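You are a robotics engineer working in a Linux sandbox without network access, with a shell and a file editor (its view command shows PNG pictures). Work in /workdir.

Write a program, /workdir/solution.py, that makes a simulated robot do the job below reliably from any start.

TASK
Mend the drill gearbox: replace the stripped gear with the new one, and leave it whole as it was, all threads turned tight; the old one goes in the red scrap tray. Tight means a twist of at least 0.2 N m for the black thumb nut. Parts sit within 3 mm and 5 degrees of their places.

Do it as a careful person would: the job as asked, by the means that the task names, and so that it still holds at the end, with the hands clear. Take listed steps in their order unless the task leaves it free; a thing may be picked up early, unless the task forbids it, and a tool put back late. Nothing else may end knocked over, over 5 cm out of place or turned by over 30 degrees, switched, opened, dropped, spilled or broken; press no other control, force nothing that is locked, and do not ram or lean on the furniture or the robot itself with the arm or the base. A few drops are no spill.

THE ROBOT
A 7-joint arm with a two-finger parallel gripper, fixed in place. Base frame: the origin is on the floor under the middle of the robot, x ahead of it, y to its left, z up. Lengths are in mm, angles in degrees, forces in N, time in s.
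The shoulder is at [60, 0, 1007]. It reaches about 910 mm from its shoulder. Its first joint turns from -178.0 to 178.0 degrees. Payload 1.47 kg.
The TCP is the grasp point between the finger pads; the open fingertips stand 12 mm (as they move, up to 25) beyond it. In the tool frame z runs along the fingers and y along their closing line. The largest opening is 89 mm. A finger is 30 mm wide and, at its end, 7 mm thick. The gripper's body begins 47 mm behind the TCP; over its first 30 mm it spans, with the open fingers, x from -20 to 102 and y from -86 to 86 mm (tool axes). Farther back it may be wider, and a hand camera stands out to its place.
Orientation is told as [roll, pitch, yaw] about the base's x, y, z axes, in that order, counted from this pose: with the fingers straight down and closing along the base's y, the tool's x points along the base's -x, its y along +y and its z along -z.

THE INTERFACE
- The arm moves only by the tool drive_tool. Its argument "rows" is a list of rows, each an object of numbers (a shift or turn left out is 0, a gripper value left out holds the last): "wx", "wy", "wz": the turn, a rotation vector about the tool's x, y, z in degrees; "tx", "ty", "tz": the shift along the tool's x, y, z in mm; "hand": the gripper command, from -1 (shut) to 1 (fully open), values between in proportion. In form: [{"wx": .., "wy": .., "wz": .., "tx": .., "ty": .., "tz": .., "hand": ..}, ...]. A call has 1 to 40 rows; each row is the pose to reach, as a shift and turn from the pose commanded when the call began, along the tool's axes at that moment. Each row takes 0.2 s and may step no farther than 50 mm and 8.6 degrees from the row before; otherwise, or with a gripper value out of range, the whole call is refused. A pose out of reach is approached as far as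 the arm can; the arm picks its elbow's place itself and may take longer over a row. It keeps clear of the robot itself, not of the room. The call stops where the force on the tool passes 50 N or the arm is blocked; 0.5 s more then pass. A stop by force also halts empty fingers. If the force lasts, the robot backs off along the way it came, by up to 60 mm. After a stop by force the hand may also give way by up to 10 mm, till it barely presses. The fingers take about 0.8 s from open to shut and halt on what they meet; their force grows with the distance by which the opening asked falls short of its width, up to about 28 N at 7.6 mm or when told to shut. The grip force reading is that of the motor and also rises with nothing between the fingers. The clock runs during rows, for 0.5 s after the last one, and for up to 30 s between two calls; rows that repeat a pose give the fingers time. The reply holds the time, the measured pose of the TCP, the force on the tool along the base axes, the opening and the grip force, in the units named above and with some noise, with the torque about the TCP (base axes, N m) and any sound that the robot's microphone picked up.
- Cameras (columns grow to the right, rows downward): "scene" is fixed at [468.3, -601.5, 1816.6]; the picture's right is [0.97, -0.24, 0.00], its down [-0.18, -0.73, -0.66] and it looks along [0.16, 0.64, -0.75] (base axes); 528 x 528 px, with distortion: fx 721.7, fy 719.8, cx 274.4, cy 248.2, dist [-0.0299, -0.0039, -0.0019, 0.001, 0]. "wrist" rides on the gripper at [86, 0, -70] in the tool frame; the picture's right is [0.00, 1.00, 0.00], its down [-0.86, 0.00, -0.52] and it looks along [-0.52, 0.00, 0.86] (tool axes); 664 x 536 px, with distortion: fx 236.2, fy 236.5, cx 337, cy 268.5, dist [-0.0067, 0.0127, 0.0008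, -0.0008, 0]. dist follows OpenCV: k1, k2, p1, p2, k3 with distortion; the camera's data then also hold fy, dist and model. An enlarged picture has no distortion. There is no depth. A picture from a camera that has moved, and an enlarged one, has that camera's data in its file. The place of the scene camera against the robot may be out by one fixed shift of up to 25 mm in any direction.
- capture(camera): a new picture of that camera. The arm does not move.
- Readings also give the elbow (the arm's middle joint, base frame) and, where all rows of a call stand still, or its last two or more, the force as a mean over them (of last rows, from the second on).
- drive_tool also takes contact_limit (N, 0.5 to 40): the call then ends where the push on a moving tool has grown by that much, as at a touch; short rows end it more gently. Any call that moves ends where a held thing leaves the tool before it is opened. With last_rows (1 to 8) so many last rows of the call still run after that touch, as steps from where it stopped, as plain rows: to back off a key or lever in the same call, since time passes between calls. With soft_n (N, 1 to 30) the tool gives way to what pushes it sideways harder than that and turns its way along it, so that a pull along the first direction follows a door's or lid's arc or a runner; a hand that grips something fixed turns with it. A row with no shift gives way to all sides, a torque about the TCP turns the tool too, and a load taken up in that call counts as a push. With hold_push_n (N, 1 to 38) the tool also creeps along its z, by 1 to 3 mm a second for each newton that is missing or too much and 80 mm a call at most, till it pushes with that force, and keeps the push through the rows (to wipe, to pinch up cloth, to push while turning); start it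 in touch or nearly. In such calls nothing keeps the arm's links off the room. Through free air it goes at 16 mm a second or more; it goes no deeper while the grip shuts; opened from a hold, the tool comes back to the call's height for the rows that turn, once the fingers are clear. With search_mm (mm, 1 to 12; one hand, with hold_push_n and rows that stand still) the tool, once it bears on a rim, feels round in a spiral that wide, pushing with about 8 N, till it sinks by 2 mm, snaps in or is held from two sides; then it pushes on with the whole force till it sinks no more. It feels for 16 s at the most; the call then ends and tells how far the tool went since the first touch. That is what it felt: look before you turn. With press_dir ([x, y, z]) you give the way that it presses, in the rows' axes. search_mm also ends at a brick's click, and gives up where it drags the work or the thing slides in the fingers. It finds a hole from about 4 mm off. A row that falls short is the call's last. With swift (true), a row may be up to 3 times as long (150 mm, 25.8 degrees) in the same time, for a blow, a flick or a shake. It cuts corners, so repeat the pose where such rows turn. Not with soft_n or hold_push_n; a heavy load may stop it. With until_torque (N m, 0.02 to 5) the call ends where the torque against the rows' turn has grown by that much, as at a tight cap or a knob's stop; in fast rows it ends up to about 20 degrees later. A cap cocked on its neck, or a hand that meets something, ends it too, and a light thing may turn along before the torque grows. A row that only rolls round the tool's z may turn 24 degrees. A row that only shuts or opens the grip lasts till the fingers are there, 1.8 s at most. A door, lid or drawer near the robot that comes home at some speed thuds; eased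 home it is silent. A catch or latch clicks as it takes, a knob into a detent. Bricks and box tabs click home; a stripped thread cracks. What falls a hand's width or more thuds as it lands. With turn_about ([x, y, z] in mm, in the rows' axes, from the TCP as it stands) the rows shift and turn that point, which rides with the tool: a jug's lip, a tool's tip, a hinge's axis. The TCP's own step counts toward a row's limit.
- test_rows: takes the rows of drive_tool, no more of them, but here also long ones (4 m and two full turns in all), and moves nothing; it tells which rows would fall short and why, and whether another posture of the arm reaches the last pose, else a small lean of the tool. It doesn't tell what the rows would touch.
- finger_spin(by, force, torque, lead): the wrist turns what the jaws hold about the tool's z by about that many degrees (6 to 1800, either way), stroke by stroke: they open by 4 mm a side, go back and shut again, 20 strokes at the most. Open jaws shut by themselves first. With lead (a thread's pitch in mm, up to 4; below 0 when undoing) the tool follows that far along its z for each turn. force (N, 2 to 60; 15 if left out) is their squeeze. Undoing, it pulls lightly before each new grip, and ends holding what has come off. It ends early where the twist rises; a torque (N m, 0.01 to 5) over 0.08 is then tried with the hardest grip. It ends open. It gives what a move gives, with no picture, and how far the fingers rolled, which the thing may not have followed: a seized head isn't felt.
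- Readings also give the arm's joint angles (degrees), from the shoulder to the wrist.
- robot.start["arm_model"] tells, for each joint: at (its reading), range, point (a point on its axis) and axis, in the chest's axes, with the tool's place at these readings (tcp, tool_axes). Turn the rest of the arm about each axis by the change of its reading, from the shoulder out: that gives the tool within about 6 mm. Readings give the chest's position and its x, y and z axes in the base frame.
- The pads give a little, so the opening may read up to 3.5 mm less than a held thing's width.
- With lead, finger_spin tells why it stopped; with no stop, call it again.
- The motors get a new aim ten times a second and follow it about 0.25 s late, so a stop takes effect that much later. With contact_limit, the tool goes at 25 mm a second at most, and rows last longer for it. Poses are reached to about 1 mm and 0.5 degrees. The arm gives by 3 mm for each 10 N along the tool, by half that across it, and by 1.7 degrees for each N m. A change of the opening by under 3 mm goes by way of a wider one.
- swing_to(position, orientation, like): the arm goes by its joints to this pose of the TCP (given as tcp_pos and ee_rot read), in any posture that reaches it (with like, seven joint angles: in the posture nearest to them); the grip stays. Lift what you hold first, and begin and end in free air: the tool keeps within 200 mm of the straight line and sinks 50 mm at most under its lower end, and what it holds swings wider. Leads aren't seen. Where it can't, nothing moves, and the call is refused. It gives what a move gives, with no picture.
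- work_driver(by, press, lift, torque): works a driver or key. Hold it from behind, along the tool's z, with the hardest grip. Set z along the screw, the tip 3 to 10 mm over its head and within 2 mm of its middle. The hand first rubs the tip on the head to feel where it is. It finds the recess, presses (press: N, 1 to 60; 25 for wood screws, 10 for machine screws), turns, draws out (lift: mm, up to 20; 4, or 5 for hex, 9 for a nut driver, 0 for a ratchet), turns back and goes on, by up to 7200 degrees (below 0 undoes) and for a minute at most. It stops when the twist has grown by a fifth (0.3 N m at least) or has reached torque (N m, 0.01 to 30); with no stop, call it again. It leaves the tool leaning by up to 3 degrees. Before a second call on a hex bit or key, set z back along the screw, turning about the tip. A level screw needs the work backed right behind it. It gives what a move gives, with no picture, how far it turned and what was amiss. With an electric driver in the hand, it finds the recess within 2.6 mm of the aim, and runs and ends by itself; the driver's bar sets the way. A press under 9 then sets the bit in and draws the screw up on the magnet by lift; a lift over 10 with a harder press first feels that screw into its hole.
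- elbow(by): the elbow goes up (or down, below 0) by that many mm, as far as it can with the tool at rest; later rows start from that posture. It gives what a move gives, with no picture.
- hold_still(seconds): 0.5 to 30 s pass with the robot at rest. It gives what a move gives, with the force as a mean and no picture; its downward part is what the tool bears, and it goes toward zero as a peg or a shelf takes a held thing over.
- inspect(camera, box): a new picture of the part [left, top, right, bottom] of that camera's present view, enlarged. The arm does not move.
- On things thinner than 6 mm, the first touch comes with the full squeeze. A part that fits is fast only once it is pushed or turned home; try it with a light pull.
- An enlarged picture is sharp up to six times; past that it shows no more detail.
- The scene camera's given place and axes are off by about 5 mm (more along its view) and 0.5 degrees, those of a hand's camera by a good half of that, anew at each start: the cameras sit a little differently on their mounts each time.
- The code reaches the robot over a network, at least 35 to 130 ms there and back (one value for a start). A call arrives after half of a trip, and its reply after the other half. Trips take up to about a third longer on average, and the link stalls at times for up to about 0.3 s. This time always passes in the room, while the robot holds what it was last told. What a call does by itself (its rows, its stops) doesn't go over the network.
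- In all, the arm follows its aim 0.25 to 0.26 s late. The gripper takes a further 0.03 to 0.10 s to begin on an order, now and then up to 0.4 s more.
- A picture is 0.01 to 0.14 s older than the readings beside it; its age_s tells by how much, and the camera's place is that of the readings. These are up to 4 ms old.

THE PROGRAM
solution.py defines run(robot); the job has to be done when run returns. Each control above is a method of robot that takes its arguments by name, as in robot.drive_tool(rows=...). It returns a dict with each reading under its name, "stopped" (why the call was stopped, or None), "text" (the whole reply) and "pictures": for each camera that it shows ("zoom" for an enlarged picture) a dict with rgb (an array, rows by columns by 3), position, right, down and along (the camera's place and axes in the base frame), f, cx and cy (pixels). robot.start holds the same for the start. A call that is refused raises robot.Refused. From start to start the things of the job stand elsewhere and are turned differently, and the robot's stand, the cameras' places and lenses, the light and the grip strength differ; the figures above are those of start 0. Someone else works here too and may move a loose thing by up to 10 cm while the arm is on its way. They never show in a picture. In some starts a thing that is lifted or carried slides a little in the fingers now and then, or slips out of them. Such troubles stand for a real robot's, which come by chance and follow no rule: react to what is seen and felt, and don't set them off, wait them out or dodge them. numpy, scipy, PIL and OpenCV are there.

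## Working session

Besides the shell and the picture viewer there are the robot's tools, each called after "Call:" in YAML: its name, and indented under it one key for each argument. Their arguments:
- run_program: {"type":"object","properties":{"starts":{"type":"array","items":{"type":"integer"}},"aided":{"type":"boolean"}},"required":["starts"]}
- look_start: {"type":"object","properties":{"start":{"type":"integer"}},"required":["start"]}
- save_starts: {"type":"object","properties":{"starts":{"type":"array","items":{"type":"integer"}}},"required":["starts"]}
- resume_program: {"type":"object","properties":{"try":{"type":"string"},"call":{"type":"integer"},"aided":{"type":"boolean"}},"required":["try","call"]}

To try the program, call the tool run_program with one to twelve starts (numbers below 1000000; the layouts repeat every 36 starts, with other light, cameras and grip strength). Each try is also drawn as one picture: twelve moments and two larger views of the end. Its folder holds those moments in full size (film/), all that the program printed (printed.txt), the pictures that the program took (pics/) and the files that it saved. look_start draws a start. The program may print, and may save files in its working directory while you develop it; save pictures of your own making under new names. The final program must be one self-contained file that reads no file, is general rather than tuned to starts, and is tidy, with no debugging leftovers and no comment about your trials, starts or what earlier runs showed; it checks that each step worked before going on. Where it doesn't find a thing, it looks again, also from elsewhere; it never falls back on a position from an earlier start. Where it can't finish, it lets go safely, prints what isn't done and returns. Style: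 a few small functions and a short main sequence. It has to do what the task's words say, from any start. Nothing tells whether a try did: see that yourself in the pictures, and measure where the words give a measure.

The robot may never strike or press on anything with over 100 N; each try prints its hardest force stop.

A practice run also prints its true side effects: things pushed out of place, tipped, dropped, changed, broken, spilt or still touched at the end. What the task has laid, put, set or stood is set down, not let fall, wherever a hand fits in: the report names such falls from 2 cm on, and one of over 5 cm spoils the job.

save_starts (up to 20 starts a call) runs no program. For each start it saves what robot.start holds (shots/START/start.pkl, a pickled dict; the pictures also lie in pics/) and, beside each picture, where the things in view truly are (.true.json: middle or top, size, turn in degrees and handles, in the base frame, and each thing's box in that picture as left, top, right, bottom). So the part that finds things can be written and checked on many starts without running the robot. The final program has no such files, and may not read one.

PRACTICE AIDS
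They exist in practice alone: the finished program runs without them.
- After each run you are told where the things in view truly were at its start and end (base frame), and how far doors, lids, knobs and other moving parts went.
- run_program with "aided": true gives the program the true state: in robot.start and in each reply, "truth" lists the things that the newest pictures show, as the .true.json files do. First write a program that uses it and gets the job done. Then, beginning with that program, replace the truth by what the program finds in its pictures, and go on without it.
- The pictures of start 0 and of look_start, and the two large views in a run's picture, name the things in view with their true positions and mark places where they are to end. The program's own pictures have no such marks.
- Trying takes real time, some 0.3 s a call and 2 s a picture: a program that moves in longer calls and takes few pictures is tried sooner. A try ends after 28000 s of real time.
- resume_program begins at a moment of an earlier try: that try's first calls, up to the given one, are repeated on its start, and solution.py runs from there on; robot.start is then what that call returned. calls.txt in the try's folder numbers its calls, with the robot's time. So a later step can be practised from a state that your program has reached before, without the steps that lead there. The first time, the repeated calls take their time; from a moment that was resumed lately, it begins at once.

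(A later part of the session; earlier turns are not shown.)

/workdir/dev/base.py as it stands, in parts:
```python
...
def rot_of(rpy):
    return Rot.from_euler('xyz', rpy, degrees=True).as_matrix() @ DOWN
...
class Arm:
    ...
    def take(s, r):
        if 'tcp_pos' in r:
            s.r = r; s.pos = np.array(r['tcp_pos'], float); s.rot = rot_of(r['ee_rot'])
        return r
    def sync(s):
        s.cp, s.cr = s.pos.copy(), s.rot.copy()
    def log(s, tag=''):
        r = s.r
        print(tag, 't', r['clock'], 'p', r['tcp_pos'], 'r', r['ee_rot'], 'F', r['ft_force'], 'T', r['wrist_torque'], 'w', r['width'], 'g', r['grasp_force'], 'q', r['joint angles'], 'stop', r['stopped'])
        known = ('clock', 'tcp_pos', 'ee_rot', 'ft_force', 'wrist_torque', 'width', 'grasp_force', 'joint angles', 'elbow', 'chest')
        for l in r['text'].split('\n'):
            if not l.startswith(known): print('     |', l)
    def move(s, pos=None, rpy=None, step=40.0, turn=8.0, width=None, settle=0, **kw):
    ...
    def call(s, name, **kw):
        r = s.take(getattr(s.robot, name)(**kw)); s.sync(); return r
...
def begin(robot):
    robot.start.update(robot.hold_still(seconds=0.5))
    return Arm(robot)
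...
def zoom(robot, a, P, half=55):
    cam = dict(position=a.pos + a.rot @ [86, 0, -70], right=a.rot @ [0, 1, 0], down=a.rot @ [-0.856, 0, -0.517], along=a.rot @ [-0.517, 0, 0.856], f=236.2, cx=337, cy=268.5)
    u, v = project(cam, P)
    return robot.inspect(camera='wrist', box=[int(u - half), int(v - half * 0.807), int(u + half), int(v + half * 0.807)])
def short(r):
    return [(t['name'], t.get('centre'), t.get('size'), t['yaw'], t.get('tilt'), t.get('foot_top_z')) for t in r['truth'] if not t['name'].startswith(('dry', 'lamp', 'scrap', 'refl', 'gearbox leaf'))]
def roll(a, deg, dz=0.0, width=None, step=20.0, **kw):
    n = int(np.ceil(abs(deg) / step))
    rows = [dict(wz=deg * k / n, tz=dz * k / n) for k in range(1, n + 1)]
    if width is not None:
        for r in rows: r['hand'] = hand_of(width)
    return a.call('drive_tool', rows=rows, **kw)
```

```bash
cd /workdir; tail -3 runs/006_start0/calls.txt; python3 - <<'EOF'
s=open('dev/base.py').read()
s=s.replace("'elbow', 'chest')","'elbow', 'chest', 'joints allow', 'stopped')")
s=s.replace("""        print(tag, 't', r['clock'], 'p', r['tcp_pos'], 'r', r['ee_rot'], 'F', r['ft_force'], 'T', r['wrist_torque'], 'w', r['width'], 'g', r['grasp_force'], 'q', r['joint angles'], 'stop', r['stopped'])""",
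"""        print(tag, 't', r['clock'], 'p', r['tcp_pos'], 'r', r['ee_rot'], 'F', r.get('mean force', r['ft_force']), 'T', r['wrist_torque'], 'w', r['width'], 'g', r['grasp_force'], 'q7', r['joint angles'][6], (r['stopped'] or '')[:90])""")
s=s.replace("'joints allow', 'stopped')","'joints allow', 'stopped', 'mean force')")
s=s.replace("""    return a.call('drive_tool', rows=rows, **kw)""","""    r = a.take(a.robot.drive_tool(rows=rows, **kw))
    if r['stopped'] or kw: a.sync()
    else:
        a.cp = a.cp + a.cr[:, 2] * dz; a.cr = a.cr @ Rot.from_rotvec([0, 0, deg], degrees=True).as_matrix()
    return r""")
s=s.replace("def short(r):\n    return [(t['name'], t.get('centre'), t.get('size'), t['yaw'], t.get('tilt'), t.get('foot_top_z')) for t in r['truth'] if not t['name'].startswith(('dry', 'lamp', 'scrap', 'refl', 'gearbox leaf'))]",
"def short(r, full=False):\n    return [(t['name'], t.get('centre'), t['yaw'], t.get('tilt')) + ((t.get('size'), t.get('foot_top_z')) if full else ()) for t in r['truth'] if not t['name'].startswith(('dry', 'lamp', 'scrap', 'refl', 'gearbox leaf', 'blue', 'red'))]")
s+='''
def swing(a, pos, rpy):
    r = a.take(a.robot.swing_to(position=list(map(float, pos)), orientation=list(map(float, rpy)), like=a.r['joint angles']))
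    a.cp, a.cr = np.array(pos, float), rot_of(rpy)
    return r
'''
open('dev/base.py','w').write(s)
EOF
cat > dev/e6.py <<'EOF'
def run(robot):
    a = begin(robot)
    a.move([715, 241, 897], [0, 0, 45]); a.log('c')
    roll(a, 120 - a.r['joint angles'][6]); a.log('wound')
    for k in range(8):
        a.move(width=0); a.log('shut')
        roll(a, -240, dz=-240/360, step=24); a.log('turn')
        a.move(a.cp + [0, 0, 2.5], settle=2); a.log('pull')
        print([t for t in short(a.r) if 'nut' in t[0]])
        if a.r['mean force'][2] > -2.5: break
        a.move(a.cp - [0, 0, 2.5], width=36)
        roll(a, 240, step=24)
    a.move(a.cp + [0, 0, 30]); a.log('up')
    roll(a, 60, step=24)
    a.move([600, 190, 934], [0, 0, -90]); a.log('aside')
    a.move([600, 190, 785]); 
    a.move([600, 190, 755], step=5, contact_limit=3); a.log('down')
    a.move(width=45, settle=1); a.log('open')
    a.move([600, 190, 930], [0, 0, -90], width=89)
    a.move([715, 180, 930]); 
    zoom(robot, a, [715, 119, 875]); zoom(robot, a, [715, 241, 875])
    a.move([715, 180, 866], step=10, contact_limit=5); a.log('at cover')
    a.move(width=0); a.log('shut')
    robot.capture(camera='wrist')
    a.move(a.cp + [0, 0, 60], step=5, settle=2); a.log('lifted')
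    print(short(robot.capture(camera='wrist'), True))
    robot.inspect(camera='scene', box=[260, 200, 360, 300])
EOF
cat dev/base.py dev/e6.py > solution.py
```

```text
67 270.2 s drive_tool
68 274.0 s drive_tool
69 274.1 s inspect
```

Call:
resume_program:
  try: "006_start0"
  call: 69
  aided: true

```text
start 0: the program ran to its end; ended at 301 s after 22 calls; force stops 2, the hardest at 62 N; side effects: gb cover is still touched; picture: runs/008_start0/film.png
truly, at the start (base frame, mm): new gear middle [606.0, 314.0, 754.0], turned -102.0 degrees; gearbox cover middle [715.0, 180.0, 858.0], turned -90.0 degrees; black thumb nut middle [715.0, 241.0, 875.0], turned -90.0 degrees; black thumb nut middle [715.0, 119.0, 875.0], turned -90.0 degrees; scrap top [615.0, 0.0, 744.0], turned -87.0 degrees; red scrap tray middle [615.0, 0.0, 752.0], turned -87.0 degrees
truly, at the end (base frame, mm): new gear middle [606.0, 314.0, 754.0], turned -102.0 degrees; double gear middle [715.0, 162.0, 837.0], turned -90.0 degrees; gearbox cover middle [713.0, 181.0, 877.0], turned -91.0 degrees; black thumb nut middle [715.0, 241.0, 879.0], turned -75.0 degrees; black thumb nut middle [599.0, 120.0, 747.0], turned 90.0 degrees; stripped gear middle [715.0, 196.0, 832.0], turned -90.0 degrees; scrap top [615.0, 0.0, 744.0], turned -87.0 degrees; gearbox leaflet middle [943.0, 119.0, 873.0], turned -73.0 degrees; red scrap tray middle [615.0, 0.0, 752.0], turned -87.0 degrees; dry cell middle [730.0, -155.0, 765.0], turned -90.0 degrees; dry cell middle [640.0, -160.0, 765.0], turned -65.0 degrees; lamp handle middle [780.0, -240.0, 794.0], turned -78.0 degrees
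 0.4] T [-0.02, 0.0, 0.0] w 35.8 g 0.0 q7 149.3 
wound t 277.0 p [715.0, 239.7, 895.8] r [-0.1, 0.3, 74.4] F [0.9, 0.1, -0.1] T [-0.02, 0.01, 0.03] w 35.8 g 0.2 q7 121.3 
shut t 278.2 p [714.6, 240.1, 895.9] r [0.0, 0.3, 74.3] F [-1.03, 0.24, 0.49] T [0.04, 0.04, -0.05] w 25.1 g 27.9 q7 121.3 
turn t 280.8 p [714.1, 242.0, 896.7] r [0.0, 0.1, -45.2] F [-4.6, 2.4, -0.2] T [0.02, -0.07, 0.01] w 25.1 g 28.0 q7 -108.5 
pull t 281.9 p [714.1, 242.0, 896.7] r [0.1, 0.2, -45.2] F [-3.44, 2.21, -1.54] T [0.11, -0.1, 0.01] w 25.1 g 27.6 q7 -108.5 
[('black thumb nut', [715.0, 241.0, 879.0], 30.0, 0), ('black thumb nut', [599.0, 120.0, 747.0], 90.0, 0)]
up t 282.7 p [714.3, 242.1, 897.4] r [-1.2, 0.9, -45.2] F [14.3, 8.0, -18.4] T [0.16, -0.24, 0.0] w 25.1 g 28.1 q7 -109.3 
aside t 285.1 p [713.2, 234.3, 898.5] r [-0.2, -0.4, -103.7] F [-3.2, -4.8, -0.3] T [-0.16, 0.12, 0.04] w 25.1 g 28.0 q7 -52.7 stopped in row 2: the force on the tool passed its limit at 62 N (the readings are from af
     | stops so far: 1, the hardest at 62 N
down t 286.9 p [698.4, 218.1, 894.3] r [3.3, 0.8, -103.8] F [-1.1, -4.0, 0.9] T [-0.01, 0.07, 0.0] w 0.0 g 22.9 q7 -51.7 stopped in row 1: the force on the tool changed by as much as was asked; the commanded pos
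     | stops so far: 2, the hardest at 62 N
open t 288.9 p [698.7, 218.3, 894.5] r [3.2, 0.6, -103.6] F [-0.68, -0.97, 0.12] T [-0.03, 0.03, 0.0] w 44.8 g 0.1 q7 -51.9 
     | stops so far: 2, the hardest at 62 N
at cover t 294.8 p [714.6, 183.6, 863.0] r [-0.1, 0.3, -90.4] F [0.7, -0.5, 0.2] T [0.01, 0.02, 0.0] w 88.8 g 0.1 q7 -68.8 
     | stops so far: 2, the hardest at 62 N
shut t 296.5 p [714.7, 184.0, 863.5] r [0.0, 0.3, -90.4] F [-0.01, 0.23, 0.45] T [-0.05, -0.07, 0.03] w 70.2 g 27.9 q7 -68.7 
     | stops so far: 2, the hardest at 62 N
lifted t 300.7 p [712.9, 181.5, 883.6] r [-2.4, -0.5, -91.7] F [10.68, 1.13, -22.94] T [0.24, -0.05, -0.02] w 70.2 g 28.0 q7 -68.2 stopped in row 15: the arm was blocked; the commanded pose is now the measured one
     | stops so far: 3, the hardest at 62 N
[('new gear', [606.0, 314.0, 754.0], -102.0, 0, [51.0, 51.0, 28.0], [740.0, 768.0]), ('gearbox cover', [713.0, 181.0, 877.0], -91.0, 18, [144.0, 70.0, 56.0], [828.0, 927.0]), ('black thumb nut', [715.0, 241.0, 879.0], -75.0, 0, [26.0, 26.0, 15.0], [871.0, 886.0]), ('black thumb nut', [599.0, 120.0, 747.0], 90.0, 0, [26.0, 26.0, 15.0], [740.0, 755.0]), ('stripped gear', [715.0, 196.0, 832.0], -90.0, 0, [51.0, 51.0, 28.0], [818.0, 846.0])]
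```

```bash
cd /workdir; d=$(ls -d runs/* | tail -1); head -c 4500 $d/printed.txt | cut -c1-200; ls $d/pics | grep png
```

```text
c t 276.0 p [715.0, 239.6, 895.7] r [-0.1, 0.2, 45.0] F [-0.3, 0.3, 0.4] T [-0.02, 0.0, 0.0] w 35.8 g 0.0 q7 149.3 
wound t 277.0 p [715.0, 239.7, 895.8] r [-0.1, 0.3, 74.4] F [0.9, 0.1, -0.1] T [-0.02, 0.01, 0.03] w 35.8 g 0.2 q7 121.3 
shut t 278.2 p [714.6, 240.1, 895.9] r [0.0, 0.3, 74.3] F [-1.03, 0.24, 0.49] T [0.04, 0.04, -0.05] w 25.1 g 27.9 q7 121.3 
turn t 280.8 p [714.1, 242.0, 896.7] r [0.0, 0.1, -45.2] F [-4.6, 2.4, -0.2] T [0.02, -0.07, 0.01] w 25.1 g 28.0 q7 -108.5 
pull t 281.9 p [714.1, 242.0, 896.7] r [0.1, 0.2, -45.2] F [-3.44, 2.21, -1.54] T [0.11, -0.1, 0.01] w 25.1 g 27.6 q7 -108.5 
[('black thumb nut', [715.0, 241.0, 879.0], 30.0, 0), ('black thumb nut', [599.0, 120.0, 747.0], 90.0, 0)]
up t 282.7 p [714.3, 242.1, 897.4] r [-1.2, 0.9, -45.2] F [14.3, 8.0, -18.4] T [0.16, -0.24, 0.0] w 25.1 g 28.1 q7 -109.3 
aside t 285.1 p [713.2, 234.3, 898.5] r [-0.2, -0.4, -103.7] F [-3.2, -4.8, -0.3] T [-0.16, 0.12, 0.04] w 25.1 g 28.0 q7 -52.7 stopped in row 2: the force on the tool passed its limit at 62 N (the rea
     | stops so far: 1, the hardest at 62 N
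down t 286.9 p [698.4, 218.1, 894.3] r [3.3, 0.8, -103.8] F [-1.1, -4.0, 0.9] T [-0.01, 0.07, 0.0] w 0.0 g 22.9 q7 -51.7 stopped in row 1: the force on the tool changed by as much as was asked; the co
     | stops so far: 2, the hardest at 62 N
open t 288.9 p [698.7, 218.3, 894.5] r [3.2, 0.6, -103.6] F [-0.68, -0.97, 0.12] T [-0.03, 0.03, 0.0] w 44.8 g 0.1 q7 -51.9 
     | stops so far: 2, the hardest at 62 N
at cover t 294.8 p [714.6, 183.6, 863.0] r [-0.1, 0.3, -90.4] F [0.7, -0.5, 0.2] T [0.01, 0.02, 0.0] w 88.8 g 0.1 q7 -68.8 
     | stops so far: 2, the hardest at 62 N
shut t 296.5 p [714.7, 184.0, 863.5] r [0.0, 0.3, -90.4] F [-0.01, 0.23, 0.45] T [-0.05, -0.07, 0.03] w 70.2 g 27.9 q7 -68.7 
     | stops so far: 2, the hardest at 62 N
lifted t 300.7 p [712.9, 181.5, 883.6] r [-2.4, -0.5, -91.7] F [10.68, 1.13, -22.94] T [0.24, -0.05, -0.02] w 70.2 g 28.0 q7 -68.2 stopped in row 15: the arm was blocked; the commanded pose is now the
     | stops so far: 3, the hardest at 62 N
[('new gear', [606.0, 314.0, 754.0], -102.0, 0, [51.0, 51.0, 28.0], [740.0, 768.0]), ('gearbox cover', [713.0, 181.0, 877.0], -91.0, 18, [144.0, 70.0, 56.0], [828.0, 927.0]), ('black thumb nut', [715.
086_zoom.png
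102_zoom.png
103_zoom.png
106_wrist.png
108_wrist.png
109_zoom.png
```

```bash
cd /workdir; cat > dev/e6.py <<'EOF'
def run(robot):
    a = begin(robot)
    a.move([715, 241, 896], [0, 0, 45])
    roll(a, 120 - a.r['joint angles'][6])
    for k in range(8):
        a.move(width=0); a.log('shut')
        z0 = a.pos[2]
        roll(a, -240, step=24, hold_push_n=4, press_dir=[0, 0, -1]); a.log('turn')
        print([t for t in short(a.r) if 'nut' in t[0]][0])
        if a.pos[2] > z0 + 6: break
        a.move([715, 241, a.pos[2] - 0.3], [0, 0, a.r['ee_rot'][2]], width=36); a.log('open')
        roll(a, 240, step=24)
    else:
        return
    a.move([715, 241, 940]); a.log('up')
    swing(a, [600, 190, 934], [0, 0, -90]); a.log('aside')
    a.move([600, 190, 785]); 
    a.move([600, 190, 755], step=5, contact_limit=3); a.log('down')
    a.move(width=45, settle=1); a.log('open')
    a.move([600, 190, 930], [0, 0, -90], width=89)
    swing(a, [715, 180, 930], [0, 0, -90]); 
    zoom(robot, a, [715, 119, 875]); zoom(robot, a, [715, 241, 875])
    a.move([715, 180, 866], step=10); a.log('at cover')
    a.move(width=0); a.log('shut')
    robot.capture(camera='wrist')
    a.move(a.cp + [0, 0, 60], step=5, settle=2, contact_limit=10); a.log('lifted')
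    print(short(robot.capture(camera='wrist'), True))
    robot.inspect(camera='scene', box=[260, 200, 360, 300])
EOF
cat dev/base.py dev/e6.py > solution.py
```

```text
(no output)
```

Call:
resume_program:
  try: "006_start0"
  call: 69
  aided: true

```text
start 0: the program ran to its end; ended at 348 s after 44 calls; force stops 0; side effects: gb cover is still touched; picture: runs/009_start0/film.png
truly, at the start (base frame, mm): new gear middle [606.0, 314.0, 754.0], turned -102.0 degrees; gearbox cover middle [715.0, 180.0, 858.0], turned -90.0 degrees; black thumb nut middle [715.0, 241.0, 875.0], turned -90.0 degrees; black thumb nut middle [715.0, 119.0, 875.0], turned -90.0 degrees; scrap top [615.0, 0.0, 744.0], turned -87.0 degrees; red scrap tray middle [615.0, 0.0, 752.0], turned -87.0 degrees
truly, at the end (base frame, mm): new gear middle [606.0, 314.0, 754.0], turned -102.0 degrees; double gear middle [715.0, 162.0, 837.0], turned -90.0 degrees; gearbox cover middle [715.0, 180.0, 875.0], turned -90.0 degrees; black thumb nut middle [715.0, 241.0, 881.0], turned -1.0 degrees; black thumb nut middle [599.0, 120.0, 747.0], turned 90.0 degrees; scrap top [615.0, 0.0, 744.0], turned -87.0 degrees; gearbox leaflet middle [943.0, 119.0, 873.0], turned -73.0 degrees; red scrap tray middle [615.0, 0.0, 752.0], turned -87.0 degrees; dry cell middle [730.0, -155.0, 765.0], turned -90.0 degrees; dry cell middle [640.0, -160.0, 765.0], turned -65.0 degrees; lamp handle middle [780.0, -240.0, 794.0], turned -78.0 degrees
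F [-16.78, 2.59, 2.63] T [0.05, 0.47, 0.07] w 25.3 g 27.9 q7 121.3 
turn t 313.8 p [713.1, 243.2, 908.0] r [-0.4, 0.3, -45.3] F [-13.2, 10.8, -1.2] T [0.15, 0.4, -0.06] w 25.3 g 28.2 q7 -109.1 
('black thumb nut', [715.0, 241.0, 880.0], -90.0, 0)
open t 315.3 p [723.6, 228.0, 912.4] r [0.6, -1.4, -45.8] F [1.2, 0.1, 0.2] T [-0.02, -0.01, -0.01] w 36.3 g 0.1 q7 -109.4 
shut t 319.1 p [713.3, 234.9, 909.3] r [0.1, 0.5, 74.7] F [-22.05, 2.05, 2.26] T [0.1, 0.67, 0.16] w 25.2 g 27.9 q7 120.8 
turn t 322.1 p [713.9, 242.0, 910.5] r [0.3, -0.1, -45.1] F [-13.4, 12.6, -2.3] T [0.3, 0.35, -0.02] w 25.2 g 28.3 q7 -109.0 
('black thumb nut', [715.0, 241.0, 881.0], -1.0, 0)
open t 323.4 p [725.2, 226.6, 914.1] r [0.2, -1.4, -45.6] F [1.1, -0.3, 0.9] T [0.03, -0.02, 0.04] w 36.5 g 0.0 q7 -110.0 
shut t 327.2 p [724.4, 226.8, 915.4] r [-1.5, 0.7, 74.6] F [0.07, -0.12, 0.45] T [0.0, 0.02, -0.01] w 0.2 g 20.0 q7 120.9 
turn t 330.5 p [724.1, 227.0, 942.2] r [0.3, -1.6, -45.7] F [0.1, 0.4, -0.2] T [0.03, -0.01, -0.03] w 0.2 g 20.2 q7 -111.4 
('black thumb nut', [715.0, 241.0, 881.0], -1.0, 0)
up t 331.4 p [715.0, 241.5, 940.0] r [0.2, -1.6, -45.7] F [-1.0, -0.2, 0.0] T [-0.04, 0.0, -0.03] w 0.2 g 20.2 q7 -109.2 
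aside t 333.3 p [599.8, 189.3, 934.5] r [0.3, -0.1, -90.1] F [-0.3, 0.4, 0.5] T [0.04, -0.01, -0.01] w 0.2 g 20.6 q7 -67.8 
down t 336.6 p [600.1, 190.8, 764.3] r [0.0, 0.1, -90.0] F [-0.2, 0.0, 0.2] T [-0.05, 0.01, -0.03] w 0.2 g 20.2 q7 -65.6 stopped in row 6: the force on the tool changed by as much as was asked; the commanded pos
open t 338.0 p [599.8, 191.0, 764.2] r [0.1, 0.1, -90.0] F [0.24, -0.15, 0.25] T [-0.01, 0.03, -0.04] w 45.0 g 0.1 q7 -65.6 
at cover t 343.7 p [714.9, 180.8, 866.4] r [-0.1, 0.0, -90.0] F [-0.1, 0.0, -0.1] T [0.02, -0.01, -0.02] w 89.0 g 0.0 q7 -73.4 
shut t 345.4 p [713.3, 181.0, 866.9] r [-0.4, 0.0, -90.0] F [-1.87, -0.03, 0.82] T [0.04, 0.28, -0.01] w 72.5 g 28.1 q7 -73.4 
lifted t 347.4 p [714.8, 181.2, 883.4] r [-0.2, -0.4, -90.1] F [0.0, 1.7, -2.3] T [0.04, 0.0, -0.03] w 69.9 g 25.0 q7 -73.3 stopped in row 6: the force on the tool changed by as much as was asked; the commanded pos
[('new gear', [606.0, 314.0, 754.0], -102.0, 0, [51.0, 51.0, 28.0], [740.0, 768.0]), ('gearbox cover', [715.0, 180.0, 875.0], -90.0, 12, [144.0, 70.0, 56.0], [832.0, 917.0]), ('black thumb nut', [715.0, 241.0, 881.0], -1.0, 0, [26.0, 26.0, 15.0], [873.0, 888.0]), ('black thumb nut', [599.0, 120.0, 747.0], 90.0, 0, [26.0, 26.0, 15.0], [740.0, 755.0])]
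```

```bash
cd /workdir; d=$(ls -d runs/* | tail -1); head -c 2500 $d/printed.txt | cut -c1-200; ls $d/pics | grep png; tail -1 $d/calls.txt
```

```text
shut t 278.2 p [714.5, 239.9, 894.9] r [0.0, 0.3, 74.3] F [0.67, 0.06, 0.1] T [-0.03, 0.02, 0.04] w 25.4 g 27.9 q7 121.3 
turn t 281.2 p [713.9, 242.2, 895.6] r [0.1, 0.0, -45.4] F [1.3, 4.1, -3.3] T [0.01, -0.09, 0.0] w 25.4 g 28.0 q7 -108.2 
('black thumb nut', [715.0, 241.0, 879.0], 31.0, 0)
open t 282.5 p [716.4, 238.8, 897.7] r [-0.4, -0.2, -45.8] F [0.3, 0.2, 0.0] T [-0.02, 0.01, -0.02] w 35.9 g 0.0 q7 -108.3 
shut t 286.2 p [714.2, 238.4, 897.6] r [0.3, 0.1, 74.4] F [-1.88, -0.02, 0.23] T [0.0, 0.04, -0.02] w 25.3 g 28.1 q7 121.2 
turn t 289.2 p [713.3, 243.2, 898.4] r [-0.3, 0.3, -45.4] F [-6.5, 3.2, -1.0] T [0.22, -0.05, -0.03] w 24.8 g 27.6 q7 -108.4 
('black thumb nut', [715.0, 241.0, 879.0], -90.0, 0)
open t 290.5 p [717.2, 236.6, 900.1] r [0.3, -0.2, -45.6] F [0.5, 0.7, 0.8] T [-0.01, 0.02, 0.0] w 36.1 g 0.0 q7 -108.5 
shut t 294.3 p [714.3, 238.1, 899.4] r [0.3, 0.3, 74.5] F [-6.5, -0.46, 1.39] T [0.0, 0.19, 0.03] w 25.6 g 28.1 q7 121.2 
turn t 297.3 p [713.0, 243.5, 900.5] r [-0.1, 0.5, -45.2] F [-6.7, 6.2, -2.1] T [0.21, 0.07, 0.0] w 25.6 g 27.8 q7 -108.7 
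('black thumb nut', [715.0, 241.0, 880.0], 112.0, 0)
open t 298.6 p [719.4, 234.1, 903.6] r [0.2, -0.9, -45.6] F [0.0, -0.4, 0.5] T [-0.01, -0.03, -0.01] w 35.8 g 0.0 q7 -108.8 
shut t 302.5 p [713.8, 237.0, 903.5] r [0.2, 0.5, 74.4] F [-12.33, 0.11, 2.58] T [0.05, 0.34, 0.08] w 25.0 g 28.1 q7 121.2 
turn t 305.5 p [712.0, 244.2, 904.0] r [0.0, 0.4, -45.5] F [-9.2, 9.5, -1.0] T [0.21, 0.25, -0.01] w 25.0 g 27.2 q7 -108.4 
('black thumb nut', [715.0, 241.0, 880.0], -151.0, 0)
open t 306.8 p [722.2, 230.3, 906.8] r [0.1, -1.3, -45.6] F [-0.3, 0.6, 0.4] T [-0.04, -0.06, 0.02] w 36.3 g 0.1 q7 -109.2 
shut t 310.6 p [714.1, 237.9, 906.9] r [0.2, 0.4, 74.5] F [-16.78, 2.59, 2.63] T [0.05, 0.47, 0.07] w 25.3 g 27.9 q7 121.3 
turn t 313.8 p [713.1, 243.2, 908.0] r [-0.4, 0.3, -45.3] F [-13.2, 10.8, -1.2] T [0.15, 0.4, -0.06] w 25.3 g 28.2 q7 -109.1 
('black thumb nut', [715.0, 241.0, 880.0], -90.0, 0)
open t 315.3 p [723.6, 228.0, 912.4] r [0.6, -1.4, -45.8] F [1.2, 0.1, 0.2] T [-0.02, -0.01, -0.01] w 36.3 g 0.1 q7 -109.4 
shut t 319.1 p [713.3, 234.9, 909.3] r [0.1, 0.5, 74.7] F [-22.05, 2.05, 2.26] T [0.1, 0.67, 0.16] w 25.2 g 27.9 q7 120.8 
turn t 322.1 p [713.9, 242.0, 910.5] r [0.3, -0.1, -45.1] F [-13.4, 12.6, -2.3] T [0.3, 0.35, -0.02] w 25.2 g 28.3 q7 -109.0 
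('black thumb nut', [715.0, 241.0, 881.0], -1.0, 0)
open t 323.4 p [725.2, 226.6, 914.1] r [0.2, -1.4, -45.6] F [1.1, -0.3, 0.9] T 
087_zoom.png
128_zoom.png
129_zoom.png
132_wrist.png
134_wrist.png
135_zoom.png
113 347.6 s inspect
```

```bash
cd /workdir; cat > dev/base.py <<'EOF'
import numpy as np, cv2, pickle
from scipy.spatial.transform import Rotation as Rot
np.set_printoptions(precision=2, suppress=True, linewidth=200)
DOWN = np.diag([-1.0, 1.0, -1.0])
def rot_of(rpy):
    return Rot.from_euler('xyz', rpy, degrees=True).as_matrix() @ DOWN
def upright(yaw): return rot_of([0, 0, yaw])
def hand_of(width):
    return float(np.clip(2 * width / 89.0 - 1, -1, 1))
class Arm:
    def __init__(s, robot):
        s.robot = robot; s.take(robot.start); s.sync()
    def take(s, r):
        if 'tcp_pos' in r:
            s.r = r; s.pos = np.array(r['tcp_pos'], float); s.rot = rot_of(r['ee_rot'])
        return r
    def sync(s):
        s.cp, s.cr = s.pos.copy(), s.rot.copy()
    def log(s, tag=''):
        r = s.r
        print(tag, 't', r['clock'], 'p', r['tcp_pos'], 'r', r['ee_rot'], 'F', r.get('mean force', r['ft_force']), 'T', r['wrist_torque'], 'w', r['width'], 'q7', r['joint angles'][6], (r['stopped'] or '')[:70])
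        known = ('clock', 'tcp_pos', 'ee_rot', 'ft_force', 'wrist_torque', 'width', 'grasp_force', 'joint angles', 'elbow', 'chest', 'joints allow', 'stopped', 'mean force')
        for l in r['text'].split('\n'):
            if not l.startswith(known): print('     |', l)
    def move(s, pos=None, yaw=None, step=40.0, turn=8.0, width=None, settle=0, R=None, **kw):
        pos = s.cp if pos is None else np.array(pos, float)
        if R is None: R = s.cr if yaw is None else upright(yaw)
        d = s.cr.T @ (pos - s.cp); w = Rot.from_matrix(s.cr.T @ R).as_rotvec(degrees=True)
        n = int(max(1, np.ceil(np.linalg.norm(d) / step), np.ceil(np.linalg.norm(w) / turn)))
        rows = []
        for k in list(range(1, n + 1)) + [n] * settle:
            row = dict(zip(('tx', 'ty', 'tz', 'wx', 'wy', 'wz'), map(float, np.r_[d, w] * k / n)))
            if width is not None: row['hand'] = hand_of(width)
            rows.append(row)
        r = s.take(s.robot.drive_tool(rows=rows, **kw))
        if r['stopped'] and "row's line" in r['stopped']:
            u = pos - s.cp; t = np.clip((s.pos - s.cp) @ u / (u @ u), 0, 1)
            s.cp = s.cp + t * u; s.cr = s.cr @ Rot.from_rotvec(w * t, degrees=True).as_matrix()
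        elif 'search_mm' in kw or 'soft_n' in kw: s.sync()
        elif 'hold_push_n' in kw: s.cp = np.r_[pos[:2], s.pos[2]]; s.cr = R
        elif r['stopped']: s.sync()
        else: s.cp, s.cr = pos, R
        return r
    def call(s, name, **kw):
        r = s.take(getattr(s.robot, name)(**kw)); s.sync(); return r
def roll(a, deg, dz=0.0, width=None, step=24.0, **kw):
    n = int(np.ceil(abs(deg) / step))
    rows = [dict(wz=deg * k / n, tz=dz * k / n) for k in range(1, n + 1)]
    if width is not None:
        for r in rows: r['hand'] = hand_of(width)
    r = a.take(a.robot.drive_tool(rows=rows, **kw))
    a.cp = a.cp + a.cr[:, 2] * dz
    a.cr = a.cr @ Rot.from_rotvec([0, 0, deg], degrees=True).as_matrix()
    if r['stopped']: a.cr = upright(r['ee_rot'][2])
    if 'hold_push_n' in kw: a.cp[2] = a.pos[2]
    return r
def release(a, width):
    a.move(width=width)
    if abs(a.pos[2] - a.cp[2]) > 0.3: a.cp[2] = a.pos[2]
    if np.linalg.norm(a.pos - a.cp) > 2: a.cp = a.pos.copy()
def swing(a, pos, yaw):
    r = a.take(a.robot.swing_to(position=list(map(float, pos)), orientation=[0, 0, float(yaw)], like=a.r['joint angles']))
    a.cp, a.cr = np.array(pos, float), upright(yaw)
    return r
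def project(pic, P):
    d = np.array(P, float) - pic['position']
    x, y, z = d @ pic['right'], d @ pic['down'], d @ pic['along']
    return np.stack([pic['cx'] + pic['f'] * x / z, pic['cy'] + pic.get('fy', pic['f']) * y / z], -1)
def truth(r, name):
    return [t for t in r['truth'] if t['name'] == name]
def begin(robot):
    robot.start.update(robot.hold_still(seconds=0.5))
    return Arm(robot)
def zoom(robot, a, P, half=55):
    cam = dict(position=a.pos + a.rot @ [86, 0, -70], right=a.rot @ [0, 1, 0], down=a.rot @ [-0.856, 0, -0.517], along=a.rot @ [-0.517, 0, 0.856], f=236.2, cx=337, cy=268.5)
    u, v = project(cam, P)
    return robot.inspect(camera='wrist', box=[int(u - half), int(v - half * 0.807), int(u + half), int(v + half * 0.807)])
def short(r, full=False):
    return [(t['name'], t.get('centre'), t['yaw'], t.get('tilt')) + ((t.get('size'), t.get('foot_top_z')) if full else ()) for t in r['truth'] if not t['name'].startswith(('dry', 'lamp', 'scrap', 'refl', 'gearbox leaf', 'blue', 'red'))]
EOF
cat > dev/e6.py <<'EOF'
def run(robot):
    a = begin(robot)
    a.move([715, 241, 896], 45)
    roll(a, 120 - a.r['joint angles'][6])
    for k in range(8):
        a.move(width=0)
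        z0 = a.pos[2]
        roll(a, -240, hold_push_n=4, press_dir=[0, 0, -1]); a.log('turn')
        print([t for t in short(a.r) if 'nut' in t[0]][0])
        if a.pos[2] > z0 + 6: break
        z1 = a.pos[2]
        release(a, 36)
        a.move([715, 241, z1 - 0.3])
        roll(a, 240)
    else:
        return
    if a.r['width'] < 20: return
    a.move([715, 241, 935]); a.log('up')
    swing(a, [600, 190, 934], -90)
    a.move([600, 190, 785]); 
    a.move([600, 190, 755], step=5, contact_limit=3); a.log('down')
    a.move(width=45, settle=1)
    a.move([600, 190, 930], width=89)
    swing(a, [715, 180, 930], -90); 
    zoom(robot, a, [715, 119, 875]); zoom(robot, a, [715, 241, 875])
    a.move([715, 180, 866], step=10); a.log('at cover')
    a.move(width=0); a.log('shut')
    robot.capture(camera='wrist')
    a.move(a.cp + [0, 0, 70], step=5, settle=2, contact_limit=10); a.log('lifted')
    print(short(robot.capture(camera='wrist'), True))
    robot.inspect(camera='scene', box=[260, 200, 360, 300])
EOF
cat dev/base.py dev/e6.py > solution.py
```

```text
(no output)
```

Call:
resume_program:
  try: "006_start0"
  call: 69
  aided: true

```text
start 0: the program ran to its end; ended at 335 s after 35 calls; force stops 0; side effects: none; picture: runs/010_start0/film.png
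truly, at the start (base frame, mm): new gear middle [606.0, 314.0, 754.0], turned -102.0 degrees; gearbox cover middle [715.0, 180.0, 858.0], turned -90.0 degrees; black thumb nut middle [715.0, 241.0, 875.0], turned -90.0 degrees; black thumb nut middle [715.0, 119.0, 875.0], turned -90.0 degrees; scrap top [615.0, 0.0, 744.0], turned -87.0 degrees; red scrap tray middle [615.0, 0.0, 752.0], turned -87.0 degrees
truly, at the end (base frame, mm): new gear middle [606.0, 314.0, 754.0], turned -102.0 degrees; gearbox cover middle [715.0, 180.0, 858.0], turned -90.0 degrees; black thumb nut middle [715.0, 241.0, 881.0], turned -129.0 degrees; black thumb nut middle [599.0, 120.0, 747.0], turned 90.0 degrees; scrap top [615.0, 0.0, 744.0], turned -87.0 degrees; gearbox leaflet middle [943.0, 119.0, 873.0], turned -73.0 degrees; red scrap tray middle [615.0, 0.0, 752.0], turned -87.0 degrees; dry cell middle [730.0, -155.0, 765.0], turned -90.0 degrees; dry cell middle [640.0, -160.0, 765.0], turned -65.0 degrees; blue tray middle [670.0, 630.0, 760.0], turned -90.0 degrees
turn t 281.2 p [713.9, 242.2, 895.6] r [0.1, 0.0, -45.4] F [1.3, 4.1, -3.3] T [0.01, -0.09, 0.0] w 25.4 q7 -108.2 
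('black thumb nut', [715.0, 241.0, 879.0], 31.0, 0)
turn t 290.1 p [713.5, 242.7, 898.5] r [0.1, 0.3, -45.0] F [-1.8, 3.6, -4.1] T [0.0, 0.0, 0.01] w 25.5 q7 -108.8 
('black thumb nut', [715.0, 241.0, 879.0], -90.0, 0)
turn t 299.2 p [713.1, 242.9, 901.2] r [0.0, 0.5, -44.9] F [-2.9, 6.2, -2.5] T [0.13, 0.15, 0.0] w 25.1 q7 -109.1 
('black thumb nut', [715.0, 241.0, 880.0], 150.0, 0)
turn t 308.8 p [713.5, 242.9, 903.6] r [-0.3, 0.8, -45.3] F [-4.8, 7.0, -3.9] T [0.07, 0.23, -0.03] w 26.2 q7 -109.3 
('black thumb nut', [715.0, 241.0, 881.0], -17.0, 0)
turn t 317.6 p [713.2, 243.4, 907.2] r [-0.4, 1.1, -45.6] F [-11.7, 6.6, -1.9] T [0.12, 0.21, -0.08] w 25.3 q7 -109.4 
('black thumb nut', [715.0, 241.0, 881.0], 118.0, 0)
turn t 326.8 p [712.2, 244.4, 910.4] r [-0.7, 1.4, -45.5] F [-17.0, 10.4, -1.1] T [0.26, 0.36, -0.02] w 25.3 q7 -109.8 
('black thumb nut', [715.0, 241.0, 881.0], -121.0, 0)
turn t 335.4 p [721.5, 228.8, 933.5] r [0.1, 0.0, -105.5] F [0.4, 0.4, 0.2] T [0.0, 0.02, -0.02] w 0.2 q7 -53.4 
     | out of reach, approached as far as the arm can: row 8 (row 8: the arm is stretched; short by 0.0 mm and 12.0 degrees)
('black thumb nut', [715.0, 241.0, 881.0], -129.0, 0)
```

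```bash
cd /workdir; d=$(ls -d runs/* | tail -1); ls $d/pics | grep png; tail -1 $d/calls.txt
```

```text
087_zoom.png
104 335.4 s drive_tool
```

```bash
cd /workdir; cat > dev/e7.py <<'EOF'
def run(robot):
    a = begin(robot)
    def L(t): print(t, 'cmd', a.cp, end=' '); a.log()
    swing(a, [715, 241, 920], 45); L('swing')
    a.move([715, 241, 896]); L('down')
    roll(a, 120 - a.r['joint angles'][6]); L('wound')
    for k in range(2):
        a.move(width=0); L('shut')
        roll(a, -240, dz=-0.667); L('turn')
        a.move(width=36); L('open')
        roll(a, 240); L('back')
    for k in range(1):
        a.move(width=0); L('shut')
        roll(a, -240, hold_push_n=4, press_dir=[0, 0, -1]); L('turn')
        a.move(width=36); L('open')
        roll(a, 240); L('back')
EOF
cat dev/base.py dev/e7.py > solution.py
```

```text
(no output)
```

Call:
resume_program:
  try: "006_start0"
  call: 69
  aided: true

```text
start 0: the program ran to its end; ended at 304 s after 16 calls; force stops 0; side effects: none; picture: runs/011_start0/film.png
truly, at the start (base frame, mm): new gear middle [606.0, 314.0, 754.0], turned -102.0 degrees; gearbox cover middle [715.0, 180.0, 858.0], turned -90.0 degrees; black thumb nut middle [715.0, 241.0, 875.0], turned -90.0 degrees; black thumb nut middle [715.0, 119.0, 875.0], turned -90.0 degrees; scrap top [615.0, 0.0, 744.0], turned -87.0 degrees; red scrap tray middle [615.0, 0.0, 752.0], turned -87.0 degrees
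truly, at the end (base frame, mm): new gear middle [606.0, 314.0, 754.0], turned -102.0 degrees; gearbox cover middle [715.0, 180.0, 858.0], turned -90.0 degrees; black thumb nut middle [715.0, 241.0, 880.0], turned 151.0 degrees; black thumb nut middle [599.0, 120.0, 747.0], turned 90.0 degrees; scrap top [615.0, 0.0, 744.0], turned -87.0 degrees; gearbox leaflet middle [943.0, 119.0, 873.0], turned -73.0 degrees; red scrap tray middle [615.0, 0.0, 752.0], turned -87.0 degrees; dry cell middle [730.0, -155.0, 765.0], turned -90.0 degrees; blue tray middle [670.0, 630.0, 760.0], turned -90.0 degrees; dry cell middle [640.0, -160.0, 765.0], turned -65.0 degrees
swing cmd [715. 241. 920.]  t 276.3 p [715.3, 241.0, 919.6] r [0.2, -0.2, 45.0] F [0.2, 0.1, -0.6] T [0.0, -0.01, -0.01] w 35.8 q7 149.9 
down cmd [715. 241. 896.]  t 277.8 p [714.6, 239.7, 895.4] r [-0.1, 0.1, 45.0] F [0.5, 0.3, 1.0] T [0.01, 0.0, 0.0] w 35.8 q7 149.3 
wound cmd [715. 241. 896.]  t 279.6 p [714.1, 240.3, 894.5] r [-0.1, 0.1, 74.4] F [-0.1, -0.8, 0.6] T [0.03, 0.0, 0.01] w 35.8 q7 121.2 
shut cmd [715. 241. 896.]  t 280.8 p [714.6, 240.1, 894.9] r [-0.1, 0.1, 74.4] F [0.51, 0.0, -0.19] T [-0.01, -0.05, -0.03] w 25.2 q7 121.2 
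turn cmd [715.   241.   896.67]  t 283.4 p [714.1, 242.2, 895.8] r [0.0, 0.3, -45.3] F [-5.5, 1.0, -1.5] T [0.03, -0.05, -0.02] w 24.7 q7 -108.4 
open cmd [715.   241.   896.67]  t 284.8 p [714.2, 242.2, 896.0] r [0.1, 0.3, -45.1] F [-0.44, -0.2, -0.13] T [0.01, -0.02, 0.01] w 36.0 q7 -108.6 
back cmd [715.   241.   896.67]  t 287.3 p [715.9, 240.6, 896.7] r [0.0, -0.1, 74.1] F [0.2, -0.1, 0.1] T [0.0, -0.04, -0.01] w 36.0 q7 121.6 
shut cmd [715.   241.   896.67]  t 288.5 p [714.8, 240.8, 896.5] r [0.0, 0.0, 74.2] F [-0.35, 0.11, 0.09] T [-0.01, 0.0, -0.03] w 25.5 q7 121.5 
turn cmd [715.   241.   897.33]  t 291.1 p [714.7, 241.7, 897.3] r [0.1, 0.0, -45.7] F [-1.4, 0.1, -0.5] T [0.03, 0.04, 0.02] w 25.5 q7 -108.0 
open cmd [715.   241.   897.33]  t 292.1 p [715.1, 241.2, 897.7] r [0.1, 0.0, -45.7] F [-0.07, -0.04, 0.02] T [0.0, 0.02, -0.02] w 36.0 q7 -108.0 
back cmd [715.   241.   897.33]  t 294.7 p [714.9, 240.9, 898.5] r [0.0, -0.2, 74.1] F [1.1, 0.1, 0.5] T [0.02, 0.0, 0.02] w 36.0 q7 121.4 
shut cmd [715.   241.   897.33]  t 295.9 p [714.8, 240.5, 897.7] r [0.1, -0.2, 74.2] F [0.1, 0.04, 0.02] T [0.02, 0.06, -0.01] w 25.0 q7 121.4 
turn cmd [715.  241.  898.4]  t 299.0 p [714.6, 241.9, 898.4] r [0.0, 0.0, -45.5] F [-2.9, 2.5, -4.4] T [0.04, -0.05, -0.03] w 25.0 q7 -108.3 
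open cmd [715.  241.  898.4]  t 301.3 p [714.5, 241.9, 898.3] r [0.1, 0.0, -45.0] F [-0.3, 0.2, -0.22] T [-0.03, -0.01, 0.02] w 36.1 q7 -108.7 
back cmd [715.  241.  898.4]  t 303.9 p [714.7, 241.4, 900.2] r [-0.1, -0.1, 74.1] F [-0.5, -0.1, -1.9] T [0.02, -0.06, -0.02] w 36.1 q7 121.7
```

```bash
cd /workdir; d=$(ls -d runs/* | tail -1); head -5 $d/printed.txt
```

```text
swing cmd [715. 241. 920.]  t 276.3 p [715.3, 241.0, 919.6] r [0.2, -0.2, 45.0] F [0.2, 0.1, -0.6] T [0.0, -0.01, -0.01] w 35.8 q7 149.9 
down cmd [715. 241. 896.]  t 277.8 p [714.6, 239.7, 895.4] r [-0.1, 0.1, 45.0] F [0.5, 0.3, 1.0] T [0.01, 0.0, 0.0] w 35.8 q7 149.3 
wound cmd [715. 241. 896.]  t 279.6 p [714.1, 240.3, 894.5] r [-0.1, 0.1, 74.4] F [-0.1, -0.8, 0.6] T [0.03, 0.0, 0.01] w 35.8 q7 121.2 
shut cmd [715. 241. 896.]  t 280.8 p [714.6, 240.1, 894.9] r [-0.1, 0.1, 74.4] F [0.51, 0.0, -0.19] T [-0.01, -0.05, -0.03] w 25.2 q7 121.2 
turn cmd [715.   241.   896.67]  t 283.4 p [714.1, 242.2, 895.8] r [0.0, 0.3, -45.3] F [-5.5, 1.0, -1.5] T [0.03, -0.05, -0.02] w 24.7 q7 -108.4 
```

```bash
cd /workdir
cat > dev/e6.py <<'EOF'
def run(robot):
    a = begin(robot)
    swing(a, [715, 241, 920], 45)
    a.move([715, 241, 896.7])
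    roll(a, 120 - a.r['joint angles'][6])
    for k in range(8):
        a.move(width=0)
        roll(a, -240, dz=-0.667)
        z = a.pos[2]
        a.move(a.cp + [0, 0, 4], settle=2); a.log('pull')
        print(a.pos[2] - z, [t for t in short(a.r) if 'nut' in t[0]][0])
        if a.r['mean force'][2] > -2 and a.pos[2] - z > 2.5: break
        a.move(a.cp - [0, 0, 4], width=36)
        roll(a, 240)
    else:
        return
    if a.r['width'] < 20: return
    a.move([715, 241, 925]); a.log('up')
    swing(a, [600, 190, 934], -90)
    a.move([600, 190, 785]); 
    a.move([600, 190, 755], step=5, contact_limit=3); a.log('down')
    a.move(width=45, settle=1)
    a.move([600, 190, 930], width=89)
    swing(a, [715, 180, 930], -90); 
    zoom(robot, a, [715, 119, 875]); zoom(robot, a, [715, 241, 875])
    a.move([715, 180, 866], step=10); a.log('at cover')
    a.move(width=0); a.log('shut')
    robot.capture(camera='wrist')
    a.move(a.cp + [0, 0, 70], step=5, settle=2, contact_limit=10); a.log('lifted')
    print(short(robot.capture(camera='wrist'), True))
    robot.inspect(camera='scene', box=[260, 200, 360, 300])
EOF
cat dev/base.py dev/e6.py > solution.py
```

```text
(no output)
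```

Call:
resume_program:
  try: "006_start0"
  call: 69
  aided: true

```text
start 0: the program ran to its end; ended at 347 s after 47 calls; force stops 0; side effects: gb cover is still touched; picture: runs/012_start0/film.png
truly, at the start (base frame, mm): new gear middle [606.0, 314.0, 754.0], turned -102.0 degrees; gearbox cover middle [715.0, 180.0, 858.0], turned -90.0 degrees; black thumb nut middle [715.0, 241.0, 875.0], turned -90.0 degrees; black thumb nut middle [715.0, 119.0, 875.0], turned -90.0 degrees; scrap top [615.0, 0.0, 744.0], turned -87.0 degrees; red scrap tray middle [615.0, 0.0, 752.0], turned -87.0 degrees
truly, at the end (base frame, mm): new gear middle [606.0, 314.0, 754.0], turned -102.0 degrees; double gear middle [715.0, 162.0, 837.0], turned -90.0 degrees; gearbox cover middle [716.0, 181.0, 928.0], turned -90.0 degrees; black thumb nut middle [600.0, 190.0, 747.0], turned 106.0 degrees; black thumb nut middle [599.0, 120.0, 747.0], turned 90.0 degrees; stripped gear middle [715.0, 196.0, 832.0], turned -90.0 degrees; scrap top [615.0, 0.0, 744.0], turned -87.0 degrees; gearbox leaflet middle [943.0, 119.0, 873.0], turned -73.0 degrees; red scrap tray middle [615.0, 0.0, 752.0], turned -87.0 degrees; dry cell middle [730.0, -155.0, 765.0], turned -90.0 degrees; dry cell middle [640.0, -160.0, 765.0], turned -65.0 degrees
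pull t 283.1 p [714.6, 241.9, 896.9] r [0.1, 0.3, -45.7] F [-1.8, 1.83, -5.77] T [0.08, -0.07, 0.02] w 25.1 q7 -108.1 
0.10000000000002274 ('black thumb nut', [715.0, 241.0, 879.0], 30.0, 0)
pull t 292.8 p [715.0, 241.3, 897.4] r [-0.1, -0.2, -45.7] F [-0.77, -0.07, -10.82] T [0.0, -0.05, 0.08] w 25.0 q7 -108.0 
0.10000000000002274 ('black thumb nut', [715.0, 241.0, 879.0], -90.0, 0)
pull t 302.2 p [714.5, 241.5, 898.6] r [0.2, 0.1, -46.0] F [-1.03, 0.81, -6.81] T [0.04, -0.04, 0.05] w 25.0 q7 -107.8 
0.0 ('black thumb nut', [715.0, 241.0, 880.0], 149.0, 0)
pull t 311.1 p [714.1, 242.3, 898.5] r [0.0, 0.2, -45.5] F [-2.82, 0.31, -4.26] T [0.08, -0.09, 0.03] w 24.9 q7 -108.3 
0.10000000000002274 ('black thumb nut', [715.0, 241.0, 881.0], 30.0, 0)
pull t 319.9 p [714.9, 241.3, 900.0] r [0.0, 0.1, -45.6] F [3.04, 1.89, -4.12] T [0.08, -0.12, 0.01] w 24.7 q7 -108.2 
0.0 ('black thumb nut', [715.0, 241.0, 881.0], -90.0, 0)
pull t 328.7 p [714.8, 240.5, 904.8] r [0.1, 0.0, -46.0] F [1.62, 0.62, 0.03] T [0.01, -0.01, 0.01] w 25.3 q7 -108.0 
3.199999999999932 ('black thumb nut', [714.0, 241.0, 886.0], 150.0, 0)
up t 329.7 p [715.9, 241.5, 926.3] r [0.2, -0.1, -45.9] F [-0.3, 1.5, 0.2] T [0.02, 0.0, 0.03] w 25.3 q7 -108.8 
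down t 334.8 p [599.5, 189.7, 765.9] r [-0.1, 0.1, -89.8] F [0.3, 0.3, 0.1] T [-0.03, 0.02, -0.02] w 25.3 q7 -66.1 stopped in row 6: the force on the tool changed by as much as was aske
at cover t 341.5 p [714.6, 179.7, 866.2] r [0.1, -0.1, -90.0] F [0.0, -0.2, 0.5] T [-0.01, 0.03, -0.02] w 88.3 q7 -73.0 
shut t 343.3 p [714.2, 179.6, 865.7] r [0.0, -0.1, -90.0] F [0.15, 0.1, 0.21] T [-0.08, -0.06, 0.01] w 69.9 q7 -73.0 
lifted t 347.2 p [715.7, 179.8, 935.3] r [0.0, -0.2, -90.0] F [-0.05, 0.19, -1.77] T [0.0, -0.01, 0.0] w 69.9 q7 -73.2 
[('new gear', [606.0, 314.0, 754.0], -102.0, 0, [51.0, 51.0, 28.0], [740.0, 768.0]), ('gearbox cover', [716.0, 181.0, 928.0], -90.0, 0, [144.0, 70.0, 56.0], [900.0, 956.0]), ('black thumb nut', [600.0, 190.0, 747.0], 106.0, 0, [26.0, 26.0, 15.0], [740.0, 755.0]), ('black thumb nut', [599.0, 120.0, 747.0], 90.0, 0, [26.0, 26.0, 15.0], [740.0, 755.0]), ('stripped gear', [715.0, 196.0, 832.0], -90.0, 0, [51.0, 51.0, 28.0], [818.0, 846.0])]
```

```bash
cd /workdir; d=$(ls -d runs/* | tail -1); ls $d/pics | grep png; tail -1 $d/calls.txt
```

```text
087_zoom.png
130_zoom.png
131_zoom.png
135_wrist.png
137_wrist.png
138_zoom.png
116 347.4 s inspect
```

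```bash
cd /workdir; cat > dev/e8.py <<'EOF'
def run(robot):
    a = begin(robot)
    a.cp, a.cr = np.array([715, 180, 936.]), upright(-90)
    a.move([600, 180, 940]); 
    swing(a, [600, 400, 940], -90)
    robot.capture(camera='scene')
    swing(a, [690, 360, 900], 180)
    a.move([690, 360, 790])
    a.move([690, 360, 760], step=5, contact_limit=4); a.log('down')
    a.move(width=89, settle=1)
    a.move([690, 360, 920])
    swing(a, [715, 180, 920], -90); 
    r = robot.capture(camera='wrist'); print(short(r, True))
    zoom(robot, a, [715, 185, 840], 90)
    swing(a, [715, 180, 920], 0); 
    r = robot.capture(camera='wrist')
    zoom(robot, a, [715, 185, 840], 90)
    swing(a, [600, 250, 1000], -90); 
    robot.inspect(camera='scene', box=[260, 210, 350, 300])
EOF
cat dev/base.py dev/e8.py > solution.py
```

```text
(no output)
```

Call:
resume_program:
  try: "012_start0"
  call: 116
  aided: true

```text
start 0: the program crashed; ended at 352 s after 5 calls; force stops 0; side effects: gb cover is still touched; picture: runs/013_start0/film.png
truly, at the start (base frame, mm): new gear middle [606.0, 314.0, 754.0], turned -102.0 degrees; gearbox cover middle [715.0, 180.0, 858.0], turned -90.0 degrees; black thumb nut middle [715.0, 241.0, 875.0], turned -90.0 degrees; black thumb nut middle [715.0, 119.0, 875.0], turned -90.0 degrees; scrap top [615.0, 0.0, 744.0], turned -87.0 degrees; red scrap tray middle [615.0, 0.0, 752.0], turned -87.0 degrees
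truly, at the end (base frame, mm): new gear middle [606.0, 314.0, 754.0], turned -102.0 degrees; double gear middle [715.0, 162.0, 837.0], turned -90.0 degrees; nylon bush middle [715.0, 196.0, 852.0], turned -90.0 degrees; gearbox cover middle [600.0, 402.0, 932.0], turned -90.0 degrees; black thumb nut middle [600.0, 190.0, 747.0], turned 106.0 degrees; black thumb nut middle [599.0, 120.0, 747.0], turned 90.0 degrees; stripped gear middle [715.0, 196.0, 832.0], turned -90.0 degrees; scrap top [615.0, 0.0, 744.0], turned -87.0 degrees; blue tray middle [670.0, 630.0, 760.0], turned -90.0 degrees; red scrap tray middle [615.0, 0.0, 752.0], turned -87.0 degrees
Traceback (most recent call last):
  File "solution.py", line 86, in run
    swing(a, [690, 360, 900], 180)
    ~~~~~^^^^^^^^^^^^^^^^^^^^^^^^^
  File "solution.py", line 62, in swing
    r = a.take(a.robot.swing_to(position=list(map(float, pos)), orientation=[0, 0, float(yaw)], like=a.r['joint angles']))
               ~~~~~~~~~~~~~~~~^^^^^^^^^^^^^^^^^^^^^^^^^^^^^^^^^^^^^^^^^^^^^^^^^^^^^^^^^^^^^^^^^^^^^^^^^^^^^^^^^^^^^^^^^^
Refused: it found no way there; nothing moved
```

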